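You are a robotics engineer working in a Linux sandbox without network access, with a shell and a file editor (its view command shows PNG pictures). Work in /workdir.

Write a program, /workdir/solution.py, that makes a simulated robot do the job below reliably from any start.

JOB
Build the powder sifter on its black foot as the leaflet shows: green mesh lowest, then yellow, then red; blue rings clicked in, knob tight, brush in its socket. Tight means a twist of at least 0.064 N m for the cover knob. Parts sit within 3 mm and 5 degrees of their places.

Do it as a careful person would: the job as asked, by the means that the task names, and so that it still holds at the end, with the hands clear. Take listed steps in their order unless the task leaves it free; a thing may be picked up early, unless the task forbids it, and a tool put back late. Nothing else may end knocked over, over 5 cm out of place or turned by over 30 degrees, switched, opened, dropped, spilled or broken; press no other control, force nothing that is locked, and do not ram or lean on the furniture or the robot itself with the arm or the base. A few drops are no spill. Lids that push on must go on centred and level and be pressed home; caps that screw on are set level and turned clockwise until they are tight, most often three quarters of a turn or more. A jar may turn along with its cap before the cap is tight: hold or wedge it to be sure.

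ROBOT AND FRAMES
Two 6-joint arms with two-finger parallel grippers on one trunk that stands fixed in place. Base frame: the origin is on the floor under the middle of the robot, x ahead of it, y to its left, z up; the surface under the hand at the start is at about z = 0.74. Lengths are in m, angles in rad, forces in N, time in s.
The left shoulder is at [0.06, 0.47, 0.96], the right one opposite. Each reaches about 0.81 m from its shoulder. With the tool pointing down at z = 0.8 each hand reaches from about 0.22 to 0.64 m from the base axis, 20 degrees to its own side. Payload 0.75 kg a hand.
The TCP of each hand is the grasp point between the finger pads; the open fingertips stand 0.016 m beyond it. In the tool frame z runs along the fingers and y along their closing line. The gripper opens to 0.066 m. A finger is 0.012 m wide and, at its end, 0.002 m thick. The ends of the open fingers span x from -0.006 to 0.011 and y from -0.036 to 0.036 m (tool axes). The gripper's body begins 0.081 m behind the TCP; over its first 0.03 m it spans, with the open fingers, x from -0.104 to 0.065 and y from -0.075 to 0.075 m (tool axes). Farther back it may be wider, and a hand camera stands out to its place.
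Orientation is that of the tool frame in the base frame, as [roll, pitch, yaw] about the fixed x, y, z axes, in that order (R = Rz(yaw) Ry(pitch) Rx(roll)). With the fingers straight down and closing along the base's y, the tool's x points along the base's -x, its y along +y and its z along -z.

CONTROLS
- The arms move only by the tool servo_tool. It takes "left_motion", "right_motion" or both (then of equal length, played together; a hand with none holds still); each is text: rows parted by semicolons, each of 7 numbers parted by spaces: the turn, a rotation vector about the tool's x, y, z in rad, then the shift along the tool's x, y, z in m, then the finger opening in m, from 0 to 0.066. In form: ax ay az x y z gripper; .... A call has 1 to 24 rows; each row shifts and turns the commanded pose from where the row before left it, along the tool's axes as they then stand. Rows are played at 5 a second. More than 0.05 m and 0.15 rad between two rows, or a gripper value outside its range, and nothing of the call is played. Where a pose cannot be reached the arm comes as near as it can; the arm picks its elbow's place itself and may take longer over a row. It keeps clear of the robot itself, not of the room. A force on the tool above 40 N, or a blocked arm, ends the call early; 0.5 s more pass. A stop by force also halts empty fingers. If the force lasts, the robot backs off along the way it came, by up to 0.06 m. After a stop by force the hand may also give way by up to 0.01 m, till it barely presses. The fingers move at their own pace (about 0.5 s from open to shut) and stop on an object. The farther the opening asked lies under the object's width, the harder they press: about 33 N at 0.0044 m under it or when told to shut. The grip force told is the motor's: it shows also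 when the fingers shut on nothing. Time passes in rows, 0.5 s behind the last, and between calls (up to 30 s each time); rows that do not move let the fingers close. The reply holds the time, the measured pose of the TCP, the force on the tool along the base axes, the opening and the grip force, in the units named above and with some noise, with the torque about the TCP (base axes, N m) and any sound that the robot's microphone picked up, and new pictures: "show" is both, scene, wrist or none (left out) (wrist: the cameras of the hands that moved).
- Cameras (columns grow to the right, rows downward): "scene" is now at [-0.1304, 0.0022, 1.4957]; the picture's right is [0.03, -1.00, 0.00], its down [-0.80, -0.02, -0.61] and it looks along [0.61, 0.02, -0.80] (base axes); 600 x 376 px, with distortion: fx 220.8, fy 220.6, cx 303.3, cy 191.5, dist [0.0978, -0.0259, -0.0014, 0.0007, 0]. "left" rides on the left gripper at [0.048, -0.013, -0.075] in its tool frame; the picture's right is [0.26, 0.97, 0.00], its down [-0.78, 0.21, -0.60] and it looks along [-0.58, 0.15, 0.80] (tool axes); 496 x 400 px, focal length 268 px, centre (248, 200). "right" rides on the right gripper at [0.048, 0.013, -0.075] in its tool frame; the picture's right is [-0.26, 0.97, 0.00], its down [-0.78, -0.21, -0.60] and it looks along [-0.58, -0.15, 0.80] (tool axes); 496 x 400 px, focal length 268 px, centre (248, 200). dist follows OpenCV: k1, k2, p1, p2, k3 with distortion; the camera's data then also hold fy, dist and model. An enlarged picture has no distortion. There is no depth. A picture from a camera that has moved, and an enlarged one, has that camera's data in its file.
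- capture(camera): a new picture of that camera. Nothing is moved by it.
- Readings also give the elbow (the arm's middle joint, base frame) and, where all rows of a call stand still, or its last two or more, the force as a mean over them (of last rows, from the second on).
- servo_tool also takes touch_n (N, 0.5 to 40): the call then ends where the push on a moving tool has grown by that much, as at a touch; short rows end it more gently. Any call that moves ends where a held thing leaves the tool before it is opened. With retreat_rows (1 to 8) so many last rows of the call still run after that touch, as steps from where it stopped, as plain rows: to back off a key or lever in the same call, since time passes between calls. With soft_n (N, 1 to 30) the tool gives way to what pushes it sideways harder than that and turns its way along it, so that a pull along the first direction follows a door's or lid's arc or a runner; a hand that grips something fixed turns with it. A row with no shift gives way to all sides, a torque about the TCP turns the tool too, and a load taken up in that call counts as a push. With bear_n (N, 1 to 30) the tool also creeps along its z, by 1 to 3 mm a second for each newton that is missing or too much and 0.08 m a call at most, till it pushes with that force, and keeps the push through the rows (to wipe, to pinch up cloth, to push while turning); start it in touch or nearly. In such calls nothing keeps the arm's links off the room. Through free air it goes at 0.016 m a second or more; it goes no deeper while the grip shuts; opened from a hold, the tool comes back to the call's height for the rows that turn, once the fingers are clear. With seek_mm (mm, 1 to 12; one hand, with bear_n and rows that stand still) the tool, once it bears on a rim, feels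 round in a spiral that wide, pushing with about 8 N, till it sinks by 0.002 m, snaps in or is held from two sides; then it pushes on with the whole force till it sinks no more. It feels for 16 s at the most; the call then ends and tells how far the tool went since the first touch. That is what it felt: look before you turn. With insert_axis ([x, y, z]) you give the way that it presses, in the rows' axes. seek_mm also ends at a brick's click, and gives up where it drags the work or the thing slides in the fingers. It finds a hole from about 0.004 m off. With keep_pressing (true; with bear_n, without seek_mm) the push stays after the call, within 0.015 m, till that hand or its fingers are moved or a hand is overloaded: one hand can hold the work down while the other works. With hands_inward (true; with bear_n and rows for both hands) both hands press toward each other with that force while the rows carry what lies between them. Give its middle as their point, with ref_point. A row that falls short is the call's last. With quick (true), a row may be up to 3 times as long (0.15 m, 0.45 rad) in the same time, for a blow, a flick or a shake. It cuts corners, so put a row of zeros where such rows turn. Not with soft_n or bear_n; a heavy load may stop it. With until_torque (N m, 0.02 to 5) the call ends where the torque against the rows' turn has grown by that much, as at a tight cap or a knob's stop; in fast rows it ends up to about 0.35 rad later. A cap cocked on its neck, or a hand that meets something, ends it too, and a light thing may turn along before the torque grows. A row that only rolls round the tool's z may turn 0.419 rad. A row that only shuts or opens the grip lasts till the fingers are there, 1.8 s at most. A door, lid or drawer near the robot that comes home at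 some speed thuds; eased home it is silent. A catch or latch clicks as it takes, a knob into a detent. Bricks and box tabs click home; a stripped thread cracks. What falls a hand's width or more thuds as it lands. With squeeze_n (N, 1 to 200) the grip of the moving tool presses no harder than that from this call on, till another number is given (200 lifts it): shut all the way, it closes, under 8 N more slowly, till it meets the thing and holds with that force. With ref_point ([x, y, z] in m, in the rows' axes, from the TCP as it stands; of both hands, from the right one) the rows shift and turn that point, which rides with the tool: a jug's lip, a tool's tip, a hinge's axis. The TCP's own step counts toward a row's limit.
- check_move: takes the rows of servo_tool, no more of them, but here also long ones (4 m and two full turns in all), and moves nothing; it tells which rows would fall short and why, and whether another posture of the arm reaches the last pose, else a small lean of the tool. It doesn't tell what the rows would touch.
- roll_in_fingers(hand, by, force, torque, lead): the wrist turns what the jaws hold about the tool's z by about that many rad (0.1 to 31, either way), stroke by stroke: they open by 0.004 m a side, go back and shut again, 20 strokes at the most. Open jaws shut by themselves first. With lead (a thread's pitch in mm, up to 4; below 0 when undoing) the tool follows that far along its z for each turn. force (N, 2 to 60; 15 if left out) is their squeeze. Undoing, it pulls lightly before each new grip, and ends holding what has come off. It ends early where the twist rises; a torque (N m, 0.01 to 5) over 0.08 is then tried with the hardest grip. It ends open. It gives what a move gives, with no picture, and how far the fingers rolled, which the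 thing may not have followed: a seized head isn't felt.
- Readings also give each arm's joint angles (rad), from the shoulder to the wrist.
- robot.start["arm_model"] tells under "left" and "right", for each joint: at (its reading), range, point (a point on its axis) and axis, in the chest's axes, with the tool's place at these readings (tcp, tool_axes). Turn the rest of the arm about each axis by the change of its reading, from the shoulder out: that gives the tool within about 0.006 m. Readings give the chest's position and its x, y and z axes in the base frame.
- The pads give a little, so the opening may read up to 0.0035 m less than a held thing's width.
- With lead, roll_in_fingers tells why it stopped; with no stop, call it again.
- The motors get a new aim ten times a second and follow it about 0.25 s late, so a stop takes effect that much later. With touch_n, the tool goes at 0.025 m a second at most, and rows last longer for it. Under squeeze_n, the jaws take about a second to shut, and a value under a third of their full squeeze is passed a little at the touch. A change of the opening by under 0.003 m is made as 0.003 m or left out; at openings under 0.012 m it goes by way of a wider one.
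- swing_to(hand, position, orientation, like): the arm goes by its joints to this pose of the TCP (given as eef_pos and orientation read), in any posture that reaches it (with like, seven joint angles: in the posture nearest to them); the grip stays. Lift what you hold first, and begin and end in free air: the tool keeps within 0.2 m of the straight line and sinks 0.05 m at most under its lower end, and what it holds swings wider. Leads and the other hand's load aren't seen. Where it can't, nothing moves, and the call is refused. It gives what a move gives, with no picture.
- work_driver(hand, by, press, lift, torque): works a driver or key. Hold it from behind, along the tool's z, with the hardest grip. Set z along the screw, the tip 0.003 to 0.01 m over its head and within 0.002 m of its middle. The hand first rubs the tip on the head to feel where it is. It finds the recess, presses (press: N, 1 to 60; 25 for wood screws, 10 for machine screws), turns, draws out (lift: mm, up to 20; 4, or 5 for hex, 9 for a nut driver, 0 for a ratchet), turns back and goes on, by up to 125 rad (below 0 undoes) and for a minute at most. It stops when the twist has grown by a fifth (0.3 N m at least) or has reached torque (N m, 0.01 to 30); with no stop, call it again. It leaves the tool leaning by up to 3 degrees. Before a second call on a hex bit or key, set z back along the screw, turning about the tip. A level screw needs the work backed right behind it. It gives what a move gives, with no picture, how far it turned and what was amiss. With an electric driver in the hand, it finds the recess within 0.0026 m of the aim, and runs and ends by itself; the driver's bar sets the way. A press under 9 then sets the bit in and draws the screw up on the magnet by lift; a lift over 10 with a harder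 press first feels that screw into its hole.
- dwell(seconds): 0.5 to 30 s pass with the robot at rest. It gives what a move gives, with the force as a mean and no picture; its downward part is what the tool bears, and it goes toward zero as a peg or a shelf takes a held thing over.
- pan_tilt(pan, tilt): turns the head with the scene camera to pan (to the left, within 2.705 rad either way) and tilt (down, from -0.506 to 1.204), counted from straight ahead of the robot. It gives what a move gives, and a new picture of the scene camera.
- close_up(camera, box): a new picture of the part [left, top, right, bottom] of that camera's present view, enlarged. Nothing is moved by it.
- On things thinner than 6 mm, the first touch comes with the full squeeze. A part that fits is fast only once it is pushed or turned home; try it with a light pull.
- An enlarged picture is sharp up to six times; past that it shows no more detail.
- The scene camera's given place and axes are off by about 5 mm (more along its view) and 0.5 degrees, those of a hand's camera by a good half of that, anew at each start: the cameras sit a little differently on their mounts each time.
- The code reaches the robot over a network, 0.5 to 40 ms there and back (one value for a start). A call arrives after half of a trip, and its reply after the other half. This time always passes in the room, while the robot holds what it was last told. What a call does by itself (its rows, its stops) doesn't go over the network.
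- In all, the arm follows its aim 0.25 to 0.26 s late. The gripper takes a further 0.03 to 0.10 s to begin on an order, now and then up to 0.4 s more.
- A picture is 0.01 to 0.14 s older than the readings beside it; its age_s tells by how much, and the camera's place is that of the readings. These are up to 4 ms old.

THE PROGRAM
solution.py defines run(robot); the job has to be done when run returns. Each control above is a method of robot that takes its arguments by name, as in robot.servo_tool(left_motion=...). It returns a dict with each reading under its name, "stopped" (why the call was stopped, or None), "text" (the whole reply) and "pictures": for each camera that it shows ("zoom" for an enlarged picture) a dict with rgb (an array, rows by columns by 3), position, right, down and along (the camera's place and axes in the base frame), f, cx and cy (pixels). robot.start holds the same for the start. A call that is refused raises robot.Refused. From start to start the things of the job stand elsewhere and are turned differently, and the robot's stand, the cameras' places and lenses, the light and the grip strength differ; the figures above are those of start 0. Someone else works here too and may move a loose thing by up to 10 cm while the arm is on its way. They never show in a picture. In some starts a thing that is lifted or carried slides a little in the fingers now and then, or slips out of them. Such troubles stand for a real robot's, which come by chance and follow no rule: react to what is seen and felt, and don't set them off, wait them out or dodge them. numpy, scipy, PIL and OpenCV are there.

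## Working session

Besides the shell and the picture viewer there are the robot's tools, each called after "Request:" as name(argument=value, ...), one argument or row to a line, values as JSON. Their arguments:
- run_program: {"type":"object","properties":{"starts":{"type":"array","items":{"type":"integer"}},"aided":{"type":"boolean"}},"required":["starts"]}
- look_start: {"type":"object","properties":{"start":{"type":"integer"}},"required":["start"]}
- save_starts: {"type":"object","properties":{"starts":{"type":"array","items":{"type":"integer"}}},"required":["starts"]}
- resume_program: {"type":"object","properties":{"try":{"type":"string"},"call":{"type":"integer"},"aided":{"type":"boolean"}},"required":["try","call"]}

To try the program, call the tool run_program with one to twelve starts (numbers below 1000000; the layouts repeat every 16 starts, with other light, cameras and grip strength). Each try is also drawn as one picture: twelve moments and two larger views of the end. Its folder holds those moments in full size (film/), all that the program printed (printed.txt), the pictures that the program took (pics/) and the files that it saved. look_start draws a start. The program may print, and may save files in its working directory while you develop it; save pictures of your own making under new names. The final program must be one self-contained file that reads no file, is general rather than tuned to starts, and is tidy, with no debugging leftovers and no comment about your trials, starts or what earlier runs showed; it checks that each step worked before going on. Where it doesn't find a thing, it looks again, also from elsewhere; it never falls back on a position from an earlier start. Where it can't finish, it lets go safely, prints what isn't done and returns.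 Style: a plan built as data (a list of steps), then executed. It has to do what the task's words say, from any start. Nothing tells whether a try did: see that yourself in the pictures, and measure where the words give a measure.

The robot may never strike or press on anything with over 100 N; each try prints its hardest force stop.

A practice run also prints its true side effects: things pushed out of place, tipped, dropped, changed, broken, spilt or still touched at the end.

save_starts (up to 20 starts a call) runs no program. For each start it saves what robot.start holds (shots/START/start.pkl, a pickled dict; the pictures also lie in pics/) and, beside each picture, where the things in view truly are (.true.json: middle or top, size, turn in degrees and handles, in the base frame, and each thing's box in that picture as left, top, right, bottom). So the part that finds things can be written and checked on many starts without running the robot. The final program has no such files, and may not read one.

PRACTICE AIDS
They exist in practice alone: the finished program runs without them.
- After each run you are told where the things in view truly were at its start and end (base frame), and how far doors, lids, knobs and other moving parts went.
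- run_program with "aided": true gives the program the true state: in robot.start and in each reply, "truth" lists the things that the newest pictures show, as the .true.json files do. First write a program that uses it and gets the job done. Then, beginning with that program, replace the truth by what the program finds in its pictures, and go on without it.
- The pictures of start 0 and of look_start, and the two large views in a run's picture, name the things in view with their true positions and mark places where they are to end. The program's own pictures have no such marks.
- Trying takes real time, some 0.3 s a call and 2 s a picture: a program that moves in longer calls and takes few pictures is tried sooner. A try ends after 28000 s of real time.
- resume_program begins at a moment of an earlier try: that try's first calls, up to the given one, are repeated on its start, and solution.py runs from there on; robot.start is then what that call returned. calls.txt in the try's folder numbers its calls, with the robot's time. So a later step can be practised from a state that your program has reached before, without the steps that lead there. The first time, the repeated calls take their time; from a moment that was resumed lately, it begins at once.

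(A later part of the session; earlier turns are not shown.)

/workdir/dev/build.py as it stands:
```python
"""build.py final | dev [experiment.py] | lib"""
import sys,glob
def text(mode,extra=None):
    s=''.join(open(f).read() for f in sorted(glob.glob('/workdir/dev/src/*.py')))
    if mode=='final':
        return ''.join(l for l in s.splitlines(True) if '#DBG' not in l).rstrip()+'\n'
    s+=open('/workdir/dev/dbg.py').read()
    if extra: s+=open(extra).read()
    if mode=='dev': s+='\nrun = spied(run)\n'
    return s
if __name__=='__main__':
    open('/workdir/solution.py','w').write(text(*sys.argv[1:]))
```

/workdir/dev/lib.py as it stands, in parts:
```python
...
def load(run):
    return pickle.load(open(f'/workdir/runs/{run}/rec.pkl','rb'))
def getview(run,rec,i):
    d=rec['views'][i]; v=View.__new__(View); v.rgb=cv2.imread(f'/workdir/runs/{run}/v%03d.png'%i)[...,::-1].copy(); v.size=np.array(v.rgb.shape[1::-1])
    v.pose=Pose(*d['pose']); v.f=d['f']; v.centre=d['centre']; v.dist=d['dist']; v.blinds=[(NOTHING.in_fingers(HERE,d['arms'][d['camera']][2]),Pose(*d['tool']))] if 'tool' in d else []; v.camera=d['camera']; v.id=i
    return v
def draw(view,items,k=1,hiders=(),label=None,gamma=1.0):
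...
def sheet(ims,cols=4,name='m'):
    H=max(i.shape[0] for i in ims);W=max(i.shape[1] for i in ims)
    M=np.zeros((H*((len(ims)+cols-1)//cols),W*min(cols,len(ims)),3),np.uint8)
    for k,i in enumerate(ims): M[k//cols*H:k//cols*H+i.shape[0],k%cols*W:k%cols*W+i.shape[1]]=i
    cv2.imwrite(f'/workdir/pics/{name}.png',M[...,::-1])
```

Request:
run_program(
  starts=[700,701,702,703,704,705,706,707],
  aided=true,
)

```text
start 700: the program ran to its end; ended at 882 s after 839 calls; force stops 0; side effects: none; picture: runs/026_start700/film.png
truly, at the start (base frame, m): sifter pan middle [0.6, 0.075, 0.77], turned -90.0 degrees; sifter frame middle [0.335, 0.058, 0.77], turned -7.0 degrees; green fine mesh middle [0.332, -0.091, 0.763], turned 66.0 degrees; lump sweeper middle [0.457, 0.057, 0.759], turned -172.0 degrees; sifter frame middle [0.38, 0.203, 0.77], turned -90.0 degrees; yellow medium mesh middle [0.38, -0.475, 0.763], turned -22.0 degrees; lump sweeper middle [0.547, 0.396, 0.759], turned 75.0 degrees; sifter frame middle [0.38, 0.331, 0.77], turned -90.0 degrees; red coarse mesh middle [0.38, -0.323, 0.763], turned -90.0 degrees; lump sweeper middle [0.443, -0.207, 0.759], turned -50.0 degrees; sifter cover middle [0.639, 0.234, 0.769], turned 59.0 degrees; sieve brush middle [0.6, 0.331, 0.811], turned -90.0 degrees; blue clamp ring middle [0.6, -0.195, 0.762], turned -90.0 degrees; blue clamp ring middle [0.6, -0.323, 0.762], turned -90.0 degrees; blue clamp ring middle [0.653, -0.517, 0.757], turned 148.0 degrees; cover knob middle [0.505, -0.425, 0.761], turned -57.0 degrees
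truly, at the end (base frame, m): sifter pan middle [0.54, -0.059, 0.784], turned -139.0 degrees; sifter frame middle [0.539, -0.059, 0.814], turned 22.0 degrees; green fine mesh middle [0.538, -0.059, 0.831], turned 149.0 degrees; lump sweeper middle [0.411, -0.216, 0.759], turned 4.0 degrees; sifter frame middle [0.38, 0.203, 0.77], turned -90.0 degrees; yellow medium mesh middle [0.38, -0.475, 0.763], turned -22.0 degrees; lump sweeper middle [0.547, 0.396, 0.759], turned 75.0 degrees; sifter frame middle [0.38, 0.331, 0.77], turned -90.0 degrees; red coarse mesh middle [0.38, -0.323, 0.763], turned -90.0 degrees; lump sweeper middle [0.543, -0.053, 0.831], turned 53.0 degrees; sifter cover middle [0.639, 0.234, 0.769], turned 59.0 degrees; sieve brush middle [0.6, 0.331, 0.811], turned -90.0 degrees; blue clamp ring middle [0.6, -0.195, 0.762], turned -90.0 degrees; blue clamp ring middle [0.539, -0.059, 0.834], turned 27.0 degrees; blue clamp ring middle [0.696, -0.543, 0.752], turned 152.0 degrees; cover knob middle [0.505, -0.425, 0.761], turned -57.0 degrees
Stopped, as the sweeper catches on the mesh. Not done: sweeper, frame, yellow mesh, ring, sweeper, frame, red mesh, ring, sweeper, cover, knob, brush.

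start 701: the program ran to its end; ended at 435 s after 430 calls; force stops 0; side effects: none; picture: runs/026_start701/film.png
truly, at the start (base frame, m): sifter pan middle [0.6, 0.125, 0.77], turned -90.0 degrees; sifter frame middle [0.343, 0.051, 0.77], turned 56.0 degrees; green fine mesh middle [0.346, -0.099, 0.763], turned -161.0 degrees; lump sweeper middle [0.498, 0.216, 0.759], turned 0.0 degrees; sifter frame middle [0.38, 0.253, 0.77], turned -90.0 degrees; yellow medium mesh middle [0.387, -0.438, 0.763], turned 71.0 degrees; lump sweeper middle [0.531, 0.377, 0.759], turned -137.0 degrees; sifter frame middle [0.398, 0.453, 0.768], turned -21.0 degrees; red coarse mesh middle [0.329, -0.266, 0.763], turned -22.0 degrees; lump sweeper middle [0.453, -0.236, 0.759], turned 7.0 degrees; sifter cover middle [0.6, 0.253, 0.769], turned -90.0 degrees; sieve brush middle [0.6, 0.381, 0.811], turned -90.0 degrees; blue clamp ring middle [0.6, -0.145, 0.762], turned -90.0 degrees; blue clamp ring middle [0.6, -0.273, 0.762], turned -90.0 degrees; blue clamp ring middle [0.652, -0.413, 0.762], turned 63.0 degrees; cover knob middle [0.529, -0.389, 0.761], turned -128.0 degrees
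truly, at the end (base frame, m): sifter pan middle [0.54, -0.01, 0.784], turned -161.0 degrees; sifter frame middle [0.54, -0.011, 0.856], turned 113.0 degrees; green fine mesh middle [0.539, -0.01, 0.831], turned -77.0 degrees; sifter frame middle [0.54, -0.011, 0.814], turned 10.0 degrees; yellow medium mesh middle [0.537, -0.013, 0.879], turned 179.0 degrees; lump sweeper middle [0.531, 0.377, 0.759], turned -137.0 degrees; sifter frame middle [0.398, 0.453, 0.768], turned -21.0 degrees; red coarse mesh middle [0.329, -0.266, 0.763], turned -22.0 degrees; lump sweeper middle [0.453, -0.236, 0.759], turned 7.0 degrees; sifter cover middle [0.6, 0.253, 0.769], turned -90.0 degrees; sieve brush middle [0.6, 0.381, 0.811], turned -90.0 degrees; blue clamp ring middle [0.6, -0.145, 0.762], turned -90.0 degrees; blue clamp ring middle [0.54, -0.011, 0.834], turned -11.0 degrees; blue clamp ring middle [0.652, -0.413, 0.762], turned 63.0 degrees; cover knob middle [0.529, -0.389, 0.761], turned -128.0 degrees
Stopped, as there is no way to take the yellow mesh. Not done: yellow mesh, ring, sweeper, frame, red mesh, ring, sweeper, cover, knob, brush.

start 702: the program ran to its end; ended at 885 s after 861 calls; force stops 0; side effects: none; picture: runs/026_start702/film.png
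truly, at the start (base frame, m): sifter pan middle [0.6, 0.175, 0.77], turned -90.0 degrees; sifter frame middle [0.38, 0.175, 0.77], turned -90.0 degrees; green fine mesh middle [0.353, 0.04, 0.763], turned 78.0 degrees; lump sweeper middle [0.52, 0.306, 0.759], turned 142.0 degrees; sifter frame middle [0.38, 0.331, 0.77], turned 107.0 degrees; yellow medium mesh middle [0.414, -0.419, 0.761], turned 178.0 degrees; lump sweeper middle [0.515, 0.423, 0.759], turned -88.0 degrees; sifter frame middle [0.35, 0.491, 0.767], turned -91.0 degrees; red coarse mesh middle [0.377, -0.194, 0.763], turned 95.0 degrees; lump sweeper middle [0.483, -0.214, 0.759], turned -20.0 degrees; sifter cover middle [0.658, 0.351, 0.769], turned -177.0 degrees; sieve brush middle [0.6, 0.431, 0.811], turned -90.0 degrees; blue clamp ring middle [0.6, -0.095, 0.762], turned -90.0 degrees; blue clamp ring middle [0.6, -0.223, 0.762], turned -90.0 degrees; blue clamp ring middle [0.664, -0.359, 0.761], turned 114.0 degrees; cover knob middle [0.518, -0.364, 0.761], turned 148.0 degrees
truly, at the end (base frame, m): sifter pan middle [0.54, 0.039, 0.784], turned -121.0 degrees; sifter frame middle [0.539, 0.038, 0.856], turned 15.0 degrees; sifter frame middle [0.54, 0.038, 0.814], turned 37.0 degrees; yellow medium mesh middle [0.539, 0.037, 0.873], turned -44.0 degrees; lump sweeper middle [0.386, -0.1, 0.759], turned -50.0 degrees; sifter frame middle [0.538, 0.037, 0.898], turned 137.0 degrees; red coarse mesh middle [0.537, 0.037, 0.92], turned -173.0 degrees; sifter cover middle [0.658, 0.351, 0.769], turned -177.0 degrees; sieve brush middle [0.6, 0.431, 0.811], turned -90.0 degrees; blue clamp ring middle [0.6, -0.095, 0.762], turned -90.0 degrees; blue clamp ring middle [0.539,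 0.038, 0.876], turned -74.0 degrees; blue clamp ring middle [0.54, 0.038, 0.834], turned -170.0 degrees; cover knob middle [0.518, -0.364, 0.761], turned 148.0 degrees
Stopped, as the mesh is nowhere to be seen. Not done: red mesh, ring, sweeper, cover, knob, brush.

start 703: the program ran to its end; ended at 843 s after 702 calls; force stops 0; side effects: none; picture: runs/026_start703/film.png
truly, at the start (base frame, m): sifter pan middle [0.376, 0.118, 0.77], turned -1.0 degrees; sifter frame middle [0.354, -0.014, 0.77], turned 101.0 degrees; green fine mesh middle [0.38, -0.145, 0.763], turned -90.0 degrees; lump sweeper middle [0.492, 0.412, 0.759], turned 110.0 degrees; sifter frame middle [0.595, 0.148, 0.77], turned 104.0 degrees; yellow medium mesh middle [0.353, -0.437, 0.763], turned -168.0 degrees; lump sweeper middle [0.446, 0.289, 0.759], turned 131.0 degrees; sifter frame middle [0.356, 0.403, 0.77], turned -8.0 degrees; red coarse mesh middle [0.38, -0.273, 0.763], turned -90.0 degrees; lump sweeper middle [0.538, -0.43, 0.759], turned 36.0 degrees; sifter cover middle [0.654, 0.298, 0.769], turned 86.0 degrees; sieve brush middle [0.6, 0.381, 0.811], turned -90.0 degrees; blue clamp ring middle [0.6, -0.145, 0.762], turned -90.0 degrees; blue clamp ring middle [0.6, -0.273, 0.762], turned -90.0 degrees; blue clamp ring middle [0.669, -0.445, 0.757], turned 58.0 degrees; cover knob middle [0.49, -0.287, 0.761], turned 32.0 degrees
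truly, at the end (base frame, m): sifter pan middle [0.54, -0.008, 0.784], turned -1.0 degrees; sifter frame middle [0.539, -0.007, 0.814], turned -180.0 degrees; lump sweeper middle [0.547, -0.006, 0.915], turned -10.0 degrees; sifter frame middle [0.539, -0.006, 0.856], turned 47.0 degrees; yellow medium mesh middle [0.539, -0.006, 0.873], turned 147.0 degrees; lump sweeper middle [0.547, -0.002, 0.873], turned 28.0 degrees; sifter frame middle [0.539, -0.005, 0.898], turned 62.0 degrees; red coarse mesh middle [0.539, -0.005, 0.915], turned 11.0 degrees; sifter cover middle [0.539, -0.005, 0.938], turned 16.0 degrees; sieve brush middle [0.6, 0.381, 0.811], turned -90.0 degrees; blue clamp ring middle [0.539, -0.005, 0.918], turned 45.0 degrees; blue clamp ring middle [0.539, -0.006, 0.876], turned 69.0 degrees; blue clamp ring middle [0.539, -0.007, 0.834], turned 155.0 degrees; cover knob middle [0.49, -0.287, 0.761], turned 32.0 degrees; sifter foot middle [0.521, -0.01, 0.772], turned -180.0 degrees; sifter parts board middle [0.49, -0.01, 0.757], turned -90.0 degrees
cover on

start 704: the program ran to its end; ended at 1084 s after 896 calls; force stops 0; side effects: none; picture: runs/026_start704/film.png
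truly, at the start (base frame, m): sifter pan middle [0.55, 0.025, 0.77], turned -90.0 degrees; sifter frame middle [0.33, 0.025, 0.77], turned -90.0 degrees; green fine mesh middle [0.292, -0.212, 0.763], turned 30.0 degrees; lump sweeper middle [0.293, -0.086, 0.759], turned 28.0 degrees; sifter frame middle [0.33, 0.153, 0.77], turned -90.0 degrees; yellow medium mesh middle [0.373, -0.529, 0.763], turned -6.0 degrees; lump sweeper middle [0.451, 0.353, 0.753], turned 150.0 degrees; sifter frame middle [0.33, 0.281, 0.77], turned -90.0 degrees; red coarse mesh middle [0.307, -0.358, 0.763], turned 102.0 degrees; lump sweeper middle [0.44, -0.273, 0.759], turned 133.0 degrees; sifter cover middle [0.55, 0.153, 0.769], turned -90.0 degrees; sieve brush middle [0.55, 0.281, 0.811], turned -90.0 degrees; blue clamp ring middle [0.55, -0.245, 0.762], turned -90.0 degrees; blue clamp ring middle [0.55, -0.373, 0.762], turned -90.0 degrees; blue clamp ring middle [0.586, -0.519, 0.762], turned -49.0 degrees; cover knob middle [0.468, -0.418, 0.761], turned -178.0 degrees
truly, at the end (base frame, m): sifter pan middle [0.49, -0.109, 0.784], turned 14.0 degrees; sifter frame middle [0.491, -0.11, 0.814], turned 45.0 degrees; sifter frame middle [0.491, -0.11, 0.856], turned -106.0 degrees; lump sweeper middle [0.499, -0.109, 0.915], turned 15.0 degrees; sifter frame middle [0.491, -0.11, 0.898], turned -16.0 degrees; sifter cover middle [0.491, -0.111, 0.938], turned -51.0 degrees; sieve brush middle [0.55, 0.281, 0.811], turned -90.0 degrees; blue clamp ring middle [0.491, -0.11, 0.918], turned 108.0 degrees; blue clamp ring middle [0.491, -0.11, 0.876], turned -21.0 degrees; blue clamp ring middle [0.491, -0.11, 0.834], turned 137.0 degrees; cover knob middle [0.468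, -0.418, 0.761], turned -178.0 degrees; sifter foot middle [0.471, -0.11, 0.772], turned -180.0 degrees; sifter parts board middle [0.44, -0.11, 0.757], turned -90.0 degrees; sifter leaflet middle [0.755, -0.072, 0.873], turned -83.0 degrees
cover on

start 705: the program ran to its end; ended at 301 s after 267 calls; force stops 0; side effects: none; picture: runs/026_start705/film.png
truly, at the start (base frame, m): sifter pan middle [0.6, 0.125, 0.77], turned -90.0 degrees; sifter frame middle [0.363, 0.079, 0.77], turned 94.0 degrees; green fine mesh middle [0.336, -0.057, 0.763], turned 53.0 degrees; lump sweeper middle [0.491, 0.168, 0.759], turned -102.0 degrees; sifter frame middle [0.333, 0.249, 0.77], turned 8.0 degrees; yellow medium mesh middle [0.436, -0.424, 0.763], turned 28.0 degrees; lump sweeper middle [0.494, 0.409, 0.759], turned -117.0 degrees; sifter frame middle [0.38, 0.381, 0.77], turned -90.0 degrees; red coarse mesh middle [0.345, -0.251, 0.763], turned 87.0 degrees; lump sweeper middle [0.318, -0.362, 0.759], turned 119.0 degrees; sifter cover middle [0.545, 0.29, 0.769], turned -98.0 degrees; sieve brush middle [0.6, 0.381, 0.811], turned -90.0 degrees; blue clamp ring middle [0.6, -0.145, 0.762], turned -90.0 degrees; blue clamp ring middle [0.6, -0.273, 0.762], turned -90.0 degrees; blue clamp ring middle [0.609, -0.436, 0.762], turned -109.0 degrees; cover knob middle [0.488, -0.112, 0.761], turned -92.0 degrees
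truly, at the end (base frame, m): sifter pan middle [0.543, -0.048, 0.793], turned -154.0 degrees; sifter frame middle [0.538, 0.067, 0.784], turned 169.0 degrees; green fine mesh middle [0.336, -0.057, 0.763], turned 53.0 degrees; lump sweeper middle [0.491, 0.168, 0.759], turned -102.0 degrees; sifter frame middle [0.543, -0.046, 0.827], turned -99.0 degrees; yellow medium mesh middle [0.436, -0.424, 0.763], turned 28.0 degrees; lump sweeper middle [0.494, 0.409, 0.759], turned -117.0 degrees; sifter frame middle [0.38, 0.381, 0.77], turned -90.0 degrees; red coarse mesh middle [0.345, -0.251, 0.763], turned 87.0 degrees; lump sweeper middle [0.318, -0.362, 0.759], turned 119.0 degrees; sifter cover middle [0.545, 0.29, 0.769], turned -99.0 degrees; sieve brush middle [0.6, 0.381, 0.811], turned -90.0 degrees; blue clamp ring middle [0.6, -0.145, 0.762], turned -90.0 degrees; blue clamp ring middle [0.6, -0.273, 0.762], turned -90.0 degrees; blue clamp ring middle [0.609, -0.436, 0.762], turned -109.0 degrees; cover knob middle [0.488, -0.112, 0.761], turned -92.0 degrees
Stopped, as the foot is not seen in its place. Not done: frame, green mesh, ring, sweeper, frame, yellow mesh, ring, sweeper, frame, red mesh, ring, sweeper, cover, knob, brush.

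start 706: the program ran to its end; ended at 710 s after 680 calls; force stops 0; side effects: none; picture: runs/026_start706/film.png
truly, at the start (base frame, m): sifter pan middle [0.6, 0.125, 0.77], turned -90.0 degrees; sifter frame middle [0.334, 0.093, 0.77], turned 35.0 degrees; green fine mesh middle [0.341, -0.091, 0.763], turned -59.0 degrees; lump sweeper middle [0.666, 0.438, 0.757], turned -151.0 degrees; sifter frame middle [0.38, 0.253, 0.77], turned -90.0 degrees; yellow medium mesh middle [0.369, -0.45, 0.763], turned 85.0 degrees; lump sweeper middle [0.483, 0.44, 0.759], turned 110.0 degrees; sifter frame middle [0.346, 0.448, 0.766], turned -98.0 degrees; red coarse mesh middle [0.348, -0.234, 0.763], turned 136.0 degrees; lump sweeper middle [0.489, -0.184, 0.759], turned 81.0 degrees; sifter cover middle [0.495, 0.269, 0.769], turned 179.0 degrees; sieve brush middle [0.6, 0.381, 0.811], turned -90.0 degrees; blue clamp ring middle [0.6, -0.145, 0.762], turned -90.0 degrees; blue clamp ring middle [0.6, -0.273, 0.762], turned -90.0 degrees; blue clamp ring middle [0.591, -0.416, 0.762], turned 163.0 degrees; cover knob middle [0.474, -0.375, 0.761], turned 31.0 degrees
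truly, at the end (base frame, m): sifter pan middle [0.539, -0.01, 0.784], turned -121.0 degrees; sifter frame middle [0.539, -0.01, 0.814], turned 67.0 degrees; lump sweeper middle [0.666, 0.437, 0.757], turned -150.0 degrees; sifter frame middle [0.539, -0.009, 0.856], turned -7.0 degrees; yellow medium mesh middle [0.539, -0.009, 0.873], turned 44.0 degrees; sifter frame middle [0.538, -0.01, 0.898], turned 98.0 degrees; red coarse mesh middle [0.541, -0.011, 0.921], turned 60.0 degrees; sifter cover middle [0.495, 0.269, 0.769], turned 179.0 degrees; sieve brush middle [0.6, 0.381, 0.811], turned -90.0 degrees; blue clamp ring middle [0.6, -0.145, 0.762], turned -90.0 degrees; blue clamp ring middle [0.539, -0.01, 0.834], turned 0.0 degrees; blue clamp ring middle [0.539, -0.009, 0.876], turned 120.0 degrees; cover knob middle [0.474, -0.375, 0.761], turned 31.0 degrees
Stopped, as the mesh is nowhere to be seen. Not done: red mesh, ring, sweeper, cover, knob, brush.

start 707: the program ran to its end; ended at 911 s after 736 calls; force stops 0; side effects: none; picture: runs/026_start707/film.png
truly, at the start (base frame, m): sifter pan middle [0.6, 0.125, 0.77], turned -90.0 degrees; sifter frame middle [0.336, 0.126, 0.77], turned -84.0 degrees; green fine mesh middle [0.333, -0.143, 0.763], turned -137.0 degrees; lump sweeper middle [0.488, 0.401, 0.759], turned 56.0 degrees; sifter frame middle [0.38, 0.253, 0.77], turned -90.0 degrees; yellow medium mesh middle [0.344, -0.431, 0.763], turned 148.0 degrees; lump sweeper middle [0.459, 0.107, 0.759], turned -1.0 degrees; sifter frame middle [0.38, 0.381, 0.77], turned -90.0 degrees; red coarse mesh middle [0.356, -0.292, 0.763], turned -62.0 degrees; lump sweeper middle [0.373, 0.003, 0.759], turned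 106.0 degrees; sifter cover middle [0.572, 0.259, 0.769], turned -157.0 degrees; sieve brush middle [0.6, 0.381, 0.811], turned -90.0 degrees; blue clamp ring middle [0.6, -0.145, 0.762], turned -90.0 degrees; blue clamp ring middle [0.6, -0.273, 0.762], turned -90.0 degrees; blue clamp ring middle [0.59, -0.442, 0.762], turned -106.0 degrees; cover knob middle [0.463, -0.453, 0.761], turned 14.0 degrees
truly, at the end (base frame, m): sifter pan middle [0.539, -0.009, 0.784], turned -121.0 degrees; sifter frame middle [0.538, -0.008, 0.814], turned -53.0 degrees; lump sweeper middle [0.543, -0.013, 0.915], turned -52.0 degrees; sifter frame middle [0.537, -0.007, 0.856], turned 5.0 degrees; yellow medium mesh middle [0.537, -0.006, 0.873], turned -118.0 degrees; sifter frame middle [0.537, -0.007, 0.898], turned -3.0 degrees; red coarse mesh middle [0.537, -0.007, 0.915], turned 30.0 degrees; sifter cover middle [0.537, -0.006, 0.938], turned 119.0 degrees; sieve brush middle [0.6, 0.381, 0.811], turned -90.0 degrees; blue clamp ring middle [0.537, -0.007, 0.876], turned 9.0 degrees; blue clamp ring middle [0.538, -0.008, 0.834], turned 47.0 degrees; blue clamp ring middle [0.537, -0.007, 0.918], turned 19.0 degrees; cover knob middle [0.463, -0.453, 0.761], turned 14.0 degrees; sifter parts board middle [0.49, -0.01, 0.757], turned -90.0 degrees; sifter foot middle [0.521, -0.01, 0.772], turned -180.0 degrees; sifter leaflet middle [0.823, 0.021, 0.873], turned -91.0 degrees
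cover on
```

```bash
cd /workdir/runs; for s in 700 701 702 703 704 705 706 707; do echo == $s; grep -v -e 'fit#' -e ' option ' 026_start$s/log.txt | awk '/INJECTED/{on=1; n=0} /STEP/{on=0} on && /INJECTED|SETBACK|SEATED|FOOT ONLY|plan/{ if (n++<22) print}' | cut -c1-130; done
```

```text
== 700
[46 54s] INJECTED DROP pan [ 3.5697 -1.1582 22.8227]
[49 58s] SETBACK the pan has slipped out
[56 64s] SEATED pan [-1.0406 -0.3672 -0.62  ] [0.0047 0.1488] 0.5885295651767763
[56 64s] FOOT ONLY True
[58 64s] SEATED pan [-1.0715 -0.3238 -0.5762] [-0.0245  0.1756] 0.6138414973699945
[222 267s] INJECTED DROP sweeper [-1.6311 -0.8538 59.15  ]
[225 272s] SETBACK the sweeper has slipped out
[231 277s] SEATED sweeper [-11.3688   9.0535  -2.2895] [-0.8268  0.4628] 0.2633199386326317
[232 277s] SEATED sweeper [-10.5001   8.4349  -3.0986] [-2.2893  1.3627] 0.2929830974047037
[238 282s] SEATED sweeper [-11.1636  -7.8556  -1.9549] [-1.0582 -0.5224] 0.24622581299258361
[239 282s] SEATED sweeper [-10.7622  -7.575   -2.5307] [-1.9418 -1.3173] 0.2683997379029842
[249 285s] plan right lean 36 [0.4631 0.0621 0.7514] True
[301 351s] SETBACK the sweeper would not line up
[309 365s] plan right lean 41 [0.4591 0.0722 0.752 ] True
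[396 445s] SETBACK the sweeper catches on the mesh
[472 510s] SETBACK the sweeper catches on the mesh
[480 524s] plan left lean 46 [0.4618 0.0943 0.752 ] True
[575 621s] SETBACK the sweeper catches on the mesh
[660 702s] SETBACK the sweeper catches on the mesh
[668 717s] plan right lean 46 [ 0.3987 -0.1053  0.752 ] True
[756 798s] SETBACK the sweeper catches on the mesh
[826 860s] SETBACK the sweeper catches on the mesh
== 701
[231 277s] INJECTED DROP frame [ 1.9887  2.1131 47.5275]
[234 282s] SETBACK the frame has slipped out
[240 286s] SEATED frame [-0.6677 -1.2429 -0.2815] [-0.4739  0.2902] 0.7232094512639705
[240 286s] FOOT ONLY True
[242 286s] SEATED frame [-0.0028 -0.5058  0.1108] [-0.0737 -0.0185] 0.7383144313832641
[290 332s] INJECTED DROP yellow mesh None
[293 336s] SETBACK the mesh has slipped out
[299 341s] SEATED mesh [-3.052   2.4615 11.2485] [-1.1476  0.4688] 0.2604555727015592
[300 341s] SEATED mesh [-0.3837 -1.2515  8.2315] [-1.247  -0.7765] 0.27824794183211593
[306 347s] SEATED mesh [-3.9959 -2.9791 11.6467] [-0.1007 -0.0132] 0.23523463407225034
[307 347s] SEATED mesh [-15.2219 -10.2496 -26.1988] [11.7102  7.6581] 0.2703056149189679
[321 356s] SETBACK there is no way to take the yellow mesh
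[335 365s] plan right lean 46 [ 0.7517 -0.6713  0.7521] True
[338 368s] SETBACK the mesh is not where it was
[369 392s] SETBACK the mesh is nowhere to be seen
[400 415s] SETBACK the mesh is nowhere to be seen
[415 424s] SETBACK there is no way to take the yellow mesh
[429 433s] SETBACK there is no way to take the yellow mesh
== 702
[47 55s] INJECTED DROP pan [ 0.7952 -1.1661 21.2826]
[50 59s] SETBACK the pan has slipped out
[57 65s] SEATED pan [ 0.1116 -0.6434 -0.5357] [ 0.1388 -0.0517] 0.6616235202306501
[57 65s] FOOT ONLY True
[59 65s] SEATED pan [ 0.1123 -0.6145 -0.5614] [ 0.151  -0.0714] 0.6591796407967835
[241 289s] INJECTED DROP sweeper [ 0.167   1.2509 54.2508]
[244 294s] SETBACK the sweeper has slipped out
[251 299s] SEATED sweeper [ 1.2871 -1.8776  3.304 ] [-2.3896  3.113 ] 0.23736888244002097
[252 299s] SEATED sweeper [30.3922 -5.5155  6.1406] [-22.941    5.9098] 0.6872113271061899
[257 303s] SEATED sweeper [-2.7719 -3.157   1.806 ] [-1.3513  3.0062] 0.198271828089679
[258 303s] SEATED sweeper [30.6035 -9.2369  6.1506] [-23.9036   6.3508] 0.5737602854544371
[258 303s] plan left lean 36 [0.5707 0.0283 0.8306] True
[282 333s] SETBACK the sweeper is not seen in the fingers
[289 345s] plan right lean 41 [ 0.476  -0.2138  0.7512] True
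[323 383s] SEATED sweeper [-0.5792 -1.2928 -0.0913] [-0.0121  0.8241] 0.6100172741070213
[349 416s] INJECTED DROP frame [ 0.445  -1.6723 12.8089]
[352 421s] SETBACK the frame has slipped out
[359 427s] SEATED frame [-1.2318 -0.8611 -0.4446] [ 0.2057 -0.1807] 0.6988790500054721
[359 427s] FOOT ONLY True
[361 427s] SEATED frame [-0.7809  0.0357  0.1724] [-0.1344 -0.0564] 0.7087670447115176
[431 504s] INJECTED DROP ring [ 6.245  -3.8455 34.717 ]
[434 509s] SETBACK the ring has slipped out
[440 514s] SEATED ring [-1.6068 -1.4591  0.5997] [ 0.2521 -0.1754] 0.72333756084497
[440 514s] FOOT ONLY True
[442 514s] SEATED ring [ 0.123  -0.4832  1.0716] [-0.0796  0.006 ] 0.7138591821204364
[442 514s] plan left lean 30 [0.5405 0.0373 0.8682] False
[465 549s] plan left lean 36 [0.6002 0.1608 0.752 ] True
[511 604s] SEATED ring [ 0.0165 -1.4067 -0.4654] [-0.0189  0.0239] 0.571964036258396
[585 683s] INJECTED DROP frame None
[588 687s] SETBACK the frame has slipped out
[595 694s] SEATED frame [-1.5023 -2.6648 -0.4271] [ 0.1706 -0.1353] 0.6986586087309687
[595 694s] FOOT ONLY True
[597 694s] SEATED frame [-0.5872 -0.3666 -0.1771] [-0.1904  0.2336] 0.699282893849461
[626 722s] INJECTED DROP red mesh None
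[629 726s] SETBACK the mesh has slipped out
[635 731s] SEATED mesh [-2.9018 -2.6772 -2.2371] [ 2.7421 -0.5223] 0.27792272214593194
[636 731s] SEATED mesh [ 0.6924 -3.7735 -2.1291] [7.8623 1.6783] 0.33790301365912767
[642 736s] SEATED mesh [-3.1593 -1.8686  5.5878] [5.6576 3.5407] 0.20546536680930716
[643 736s] SEATED mesh [-4.3926  1.0801  4.9276] [10.568  -0.4652] 0.27619517937722954
[673 757s] SETBACK the mesh is nowhere to be seen
[704 778s] SETBACK the mesh is nowhere to be seen
[735 799s] SETBACK the mesh is nowhere to be seen
[766 820s] SETBACK the mesh is nowhere to be seen
[797 841s] SETBACK the mesh is nowhere to be seen
[828 862s] SETBACK the mesh is nowhere to be seen
[859 883s] SETBACK the mesh is nowhere to be seen
== 703
[148 183s] INJECTED DROP ring [ 5.9154 -0.3401 43.1777]
[151 188s] SETBACK the ring has slipped out
[157 192s] SEATED ring [-1.3854  4.39    3.228 ] [ 2.9766 -4.9008] 0.7256251675713222
[157 192s] FOOT ONLY True
[159 192s] SEATED ring [-0.4919  3.0097  2.5151] [ 2.6691 -4.7066] 0.7291256193460398
[165 198s] SEATED ring [-1.4138  4.7492  3.1374] [ 3.0007 -4.6326] 0.7626695504337025
[165 198s] FOOT ONLY True
[167 198s] SEATED ring [-1.7834  4.03    4.6008] [ 2.2702 -4.9514] 0.759749708084116
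[167 198s] plan right lean 22 [ 0.5343 -0.0135  0.8297] False
[188 231s] plan right lean 36 [ 0.6631 -0.4534  0.7489] True
[238 296s] SEATED ring [-1.3952 -1.3106 -0.3287] [-0.0978  0.1344] 0.7469844556028469
[511 621s] INJECTED DROP red mesh [ 2.2485 -1.1532 25.3858]
[514 626s] SETBACK the mesh has slipped out
[520 630s] SEATED mesh [ 1.2533 -1.2305 -0.8477] [-0.1024  0.0323] 0.6120152231155928
[552 664s] INJECTED DROP ring [ 0.5642  2.0505 21.2633]
[555 668s] SETBACK the ring has slipped out
[561 673s] SEATED ring [-0.6603  3.7847  0.713 ] [ 0.1474 -0.1611] 0.7630801599473249
[561 673s] FOOT ONLY True
[563 673s] SEATED ring [ 0.7783 -0.5009  1.0763] [-0.0623  0.0608] 0.7572075011430117
[563 673s] plan right lean 36 [ 0.5369 -0.018   0.9102] False
[581 701s] plan right lean 41 [0.3773 0.1171 0.752 ] True
[624 751s] SEATED ring [ 0.5887 -0.8222  0.403 ] [-0.0889  0.1808] 0.7385819993080035
== 704
[49 61s] INJECTED DROP pan [ 2.2324  3.0964 53.164 ]
[52 65s] SETBACK the pan has slipped out
[58 69s] SEATED pan [1.1205 1.7951 2.5411] [-2.7461 -2.8348] 0.6665740517590645
[58 69s] FOOT ONLY True
[60 69s] SEATED pan [1.1479 1.7617 2.5125] [-2.7502 -2.8233] 0.6678275580208783
[66 76s] SEATED pan [1.1238 1.5816 2.86  ] [-2.4422 -3.0446] 0.7084268243732635
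[66 76s] FOOT ONLY True
[68 76s] SEATED pan [1.1141 1.5714 2.9123] [-2.41   -3.0321] 0.7108007511515811
[68 76s] plan right lean 0 [ 0.4872 -0.1053  0.7693] True
[103 120s] SEATED pan [ 1.4983 -0.3213 -0.5128] [ 0.0215 -0.1099] 0.6435749739076155
[224 275s] INJECTED DROP ring [ 0.1033 -0.1242 11.8899]
[227 279s] SETBACK the ring has slipped out
[234 284s] SEATED ring [ 1.232  -0.0399  0.5816] [ 0.052  -0.0352] 0.6587696240383802
[234 284s] FOOT ONLY True
[236 284s] SEATED ring [0.2896 0.0854 1.2507] [-0.1948  0.4233] 0.6670555658311151
[236 284s] plan right lean 22 [ 0.4864 -0.1068  0.8264] False
[256 317s] plan right lean 12 [ 0.5919 -0.5251  0.752 ] True
[259 321s] plan right lean 0 [ 0.5483 -0.3703  0.7505] True
[266 330s] SETBACK the ring is not where it was
[277 335s] plan right lean 30 [ 0.5795 -0.5118  0.7579] True
[325 401s] SEATED ring [-1.3691  0.6885 -0.2402] [-0.0579  0.0263] 0.6725003047756195
[389 479s] INJECTED DROP frame [ 0.7936  3.0089 21.0226]
[392 483s] SETBACK the frame has slipped out
[398 487s] SEATED frame [-1.4936  0.7154 -0.3248] [ 0.0543 -0.0699] 0.688544886985052
[398 487s] FOOT ONLY True
[400 487s] SEATED frame [-0.5177  0.3596 -0.3082] [ 0.0871 -0.2219] 0.6930127895517987
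[584 698s] INJECTED DROP frame None
[587 703s] SETBACK the frame has slipped out
[594 710s] SEATED frame [ 4.506  -2.025   2.2976] [-6.5797  4.4033] 0.5766370329167758
[594 710s] FOOT ONLY True
[596 710s] SEATED frame [ 4.1481 -2.4828  2.6778] [-6.2909  3.9895] 0.5750420961804997
[601 714s] SEATED frame [ 5.2598 -1.6806  2.9903] [-6.6442  3.6198] 0.6563146217106111
[601 714s] FOOT ONLY True
[603 714s] SEATED frame [ 4.3713 -2.4148  2.6034] [-6.5218  3.6541] 0.6503220665913941
[603 714s] plan right lean 12 [ 0.4904 -0.1093  0.882 ] True
[635 753s] SEATED frame [ 0.9391 -0.6537  1.0212] [-0.0138  0.0826] 0.6834224648361594
[690 821s] INJECTED DROP ring [ 0.3616  3.1967 47.3282]
[693 825s] SETBACK the ring has slipped out
[699 829s] SEATED ring [1.8285 0.3175 0.8746] [-0.4834  0.5336] 0.7030430894188422
[699 829s] FOOT ONLY True
[701 829s] SEATED ring [-0.1035 -0.4566  1.5638] [-0.2054  0.4185] 0.6923664184387422
[701 829s] plan right lean 22 [ 0.486  -0.1073  0.9107] False
[721 862s] plan right lean 30 [0.3494 0.0974 0.752 ] True
[769 924s] SEATED ring [-1.7651  0.9471  0.3372] [-0.1083  0.1396] 0.7130851211675102
== 705
[83 102s] INJECTED DROP frame None
[86 106s] SETBACK the frame has slipped out
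[92 111s] SEATED frame [-4.2501  4.3162  8.7324] [-5.0076  0.1854] 0.17942437246471166
[93 111s] SEATED frame [10.8706 14.6027  9.1384] [-18.4684 -17.2358] 0.22279470333624474
[93 111s] FOOT ONLY False
[95 111s] SEATED frame [-0.2617  1.0395  2.6674] [-2.3834 -0.058 ] 0.1800392518527006
[96 111s] SEATED frame [ -3.5425   4.2495 -17.9104] [-4.3651  1.0731] 0.21085796802010118
[102 118s] SEATED frame [ -2.1271  -0.1987 -17.3844] [-1.4983 -1.0523] 0.20431295308528033
[103 118s] SEATED frame [7.6103 8.3405 6.2414] [-16.6697 -14.3741] 0.27630517404146526
[103 118s] FOOT ONLY False
[105 118s] SEATED frame [ -5.928   -1.7803 -13.5851] [-0.1153 -0.2635] 0.20193863735377196
[106 118s] SEATED frame [24.6258 17.9136 -0.1416] [-16.9778 -13.9879] 0.2924360132023932
[116 123s] plan left lean 36 [0.3311 0.2484 0.7521] True
[146 167s] SETBACK the frame is not seen in the fingers
[153 180s] plan right lean 30 [0.4106 0.0849 0.752 ] True
[172 205s] SETBACK the pan is not seen in its place
[175 207s] SETBACK the pan is not seen in its place
[181 218s] plan left lean 41 [0.361  0.0693 0.752 ] True
[217 263s] SEATED frame [ 0.5562 -3.6156  3.8107] [ 0.2976 -5.4949] 0.5075018811175711
[223 267s] SEATED frame [-16.6022 -13.7756   7.6956] [-3.6536  0.6643] 0.19305858187185773
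[224 267s] SEATED frame [  3.249  -33.8988  12.5763] [ 0.8116 -5.6077] 0.5334654630477822
[224 267s] FOOT ONLY True
== 706
[46 55s] INJECTED DROP pan [ 4.0339 -9.5184 51.502 ]
[49 60s] SETBACK the pan has slipped out
[56 65s] SEATED pan [-0.407 -0.488 -0.624] [0.0672 0.0127] 0.6859901587211239
[56 65s] FOOT ONLY True
[58 65s] SEATED pan [-0.4127 -0.4787 -0.6556] [0.0597 0.012 ] 0.6846385909434135
[125 152s] INJECTED DROP green mesh [-7.0801 -3.4689 52.0924]
[128 157s] SETBACK the mesh has slipped out
[134 163s] SEATED mesh [ 1.1556 -1.1615 -0.773 ] [-0.0139  0.0149] 0.5798062618318527
[304 366s] INJECTED DROP yellow mesh [-0.6369  4.9532 27.0887]
[307 371s] SETBACK the mesh has slipped out
[313 377s] SEATED mesh [ 1.4753 -0.5196 -0.9169] [-0.0086 -0.0067] 0.7180954940048678
[460 546s] INJECTED DROP red mesh None
[463 551s] SETBACK the mesh has slipped out
[469 556s] SEATED mesh [ 6.5421 -4.5113  6.2506] [ 2.2676 -3.5057] 0.33882918993044475
[470 556s] SEATED mesh [ 7.3567 -4.8899  7.4565] [ 8.4877 -2.8376] 0.40722180245495876
[476 562s] SEATED mesh [ 4.521  -0.1799  2.0279] [-0.6191  6.4479] 0.22386995572036023
[477 562s] SEATED mesh [-5.1678 -4.1635 13.0604] [-0.5261  0.509 ] 0.3231426808057732
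[477 562s] plan right lean 41 [ 0.5477 -0.021   0.9119] True
[480 566s] SETBACK the mesh is not where it was
[485 570s] SEATED mesh [ 5.1736 -3.9074  8.3377] [ 2.4588 -1.9045] 0.3349416443018189
[486 570s] SEATED mesh [ 3.873  -3.443  11.1062] [11.0808 -5.7219] 0.3790653623141561
[492 576s] SEATED mesh [2.8762 7.7032 8.7787] [-0.719   5.8405] 0.22809043829013229
[493 576s] SEATED mesh [-3.8867 -2.5879 13.5517] [0.9626 0.399 ] 0.3259352019400426
[523 598s] SETBACK the mesh is nowhere to be seen
[554 620s] SETBACK the mesh is nowhere to be seen
[585 642s] SETBACK the mesh is nowhere to be seen
[616 664s] SETBACK the mesh is nowhere to be seen
[647 686s] SETBACK the mesh is nowhere to be seen
[678 708s] SETBACK the mesh is nowhere to be seen
== 707
[159 201s] INJECTED DROP ring [ 0.8613  4.2351 21.1163]
[162 206s] SETBACK the ring has slipped out
[168 211s] SEATED ring [ 0.2111 -0.8152  0.5727] [ 0.119  -0.0654] 0.5618693117972928
[168 211s] FOOT ONLY True
[170 211s] SEATED ring [ 0.2061 -0.8076  0.5168] [ 0.1323 -0.0821] 0.5522484072384874
[170 211s] plan right lean 30 [ 0.5392 -0.0192  0.8256] False
[188 240s] plan right lean 36 [0.3389 0.1145 0.752 ] True
[241 312s] SEATED ring [0.0112 1.4779 0.0481] [-0.1257  0.2356] 0.5666999633092611
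[341 434s] INJECTED DROP yellow mesh [ 4.9629 -0.7277 47.4566]
[344 439s] SETBACK the mesh has slipped out
[350 445s] SEATED mesh [-0.0629  2.3235  4.9951] [ 3.9966 -9.3098] 0.6343412711268384
[356 451s] SEATED mesh [0.0984 3.6495 4.9662] [ 3.9531 -9.458 ] 0.758799113065339
[356 451s] plan right lean 36 [ 0.5391 -0.0147  0.8674] True
[388 490s] SEATED mesh [ 0.3468 -1.9306  0.0046] [-0.0943  0.0009] 0.5631923298153575
[412 520s] INJECTED DROP ring [ 2.1886 -0.6176 20.86  ]
[415 524s] SETBACK the ring has slipped out
[421 530s] SEATED ring [-2.0735  1.3539  0.7929] [ 0.1813 -0.1575] 0.5919848453097472
[421 530s] FOOT ONLY True
[423 530s] SEATED ring [ 0.6727 -0.0281  1.2854] [-0.3249  0.2081] 0.5923102231413847
[423 530s] plan right lean 30 [ 0.5397 -0.0184  0.8684] False
[443 562s] plan right lean 36 [ 0.5844 -0.1675  0.752 ] True
[496 633s] SEATED ring [-0.668  -0.4089 -0.3533] [-0.1636  0.1127] 0.58484421539826
[588 746s] INJECTED DROP red mesh [ 0.8444 -0.8663 49.685 ]
[591 750s] SETBACK the mesh has slipped out
[597 756s] SEATED mesh [ 0.9341 -0.2089 -0.7598] [-0.189   0.1258] 0.45269255204030473
[715 894s] INJECTED DROP cover [-0.2627  1.6525 43.2095]
[718 899s] SETBACK the cover has slipped out
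[725 905s] SEATED cover [-2.2284  3.3897 -1.2714] [ 0.0201 -0.0527] 0.35033685224996564
[726 905s] SEATED cover [ 1.2819  0.5267 -1.8381] [-0.325   0.1374] 0.4119068706523825
[726 905s] FOOT ONLY True
[728 905s] SEATED cover [ 0.1206  1.0642 -1.0731] [ 0.1426 -0.1142] 0.36559714932121307
[729 905s] SEATED cover [ 3.7394 -1.7638 -1.6976] [-0.2356 -0.0453] 0.36743516956997635
[734 910s] SEATED cover [-2.1679  3.6476 -1.584 ] [0.1383 0.0721] 0.5813377977708518
[734 910s] FOOT ONLY True
[736 910s] SEATED cover [ 0.1855  0.4587 -1.404 ] [0.4326 0.191 ] 0.6422773174117431
```

```bash
cd /workdir/dev; cat > t44.py <<'E'
from lib import *
import re
ims=[]
for s,calls in ((700,(232,239)),(701,(300,307)),(702,(636,643)),(706,(470,477)),(705,(93,103)),(707,(726,735))):
    run='026_start%d'%s; rec=load(run)
    for c in calls:
        i=[k for k,v in enumerate(rec['views']) if v['call']<=c][-1]
        v=getview(run,rec,i); ims.append(draw(v,[],label='%d v%d'%(s,i),gamma=0.7))
sheet(ims,4)
E
python t44.py
```

```text
(no output)
```

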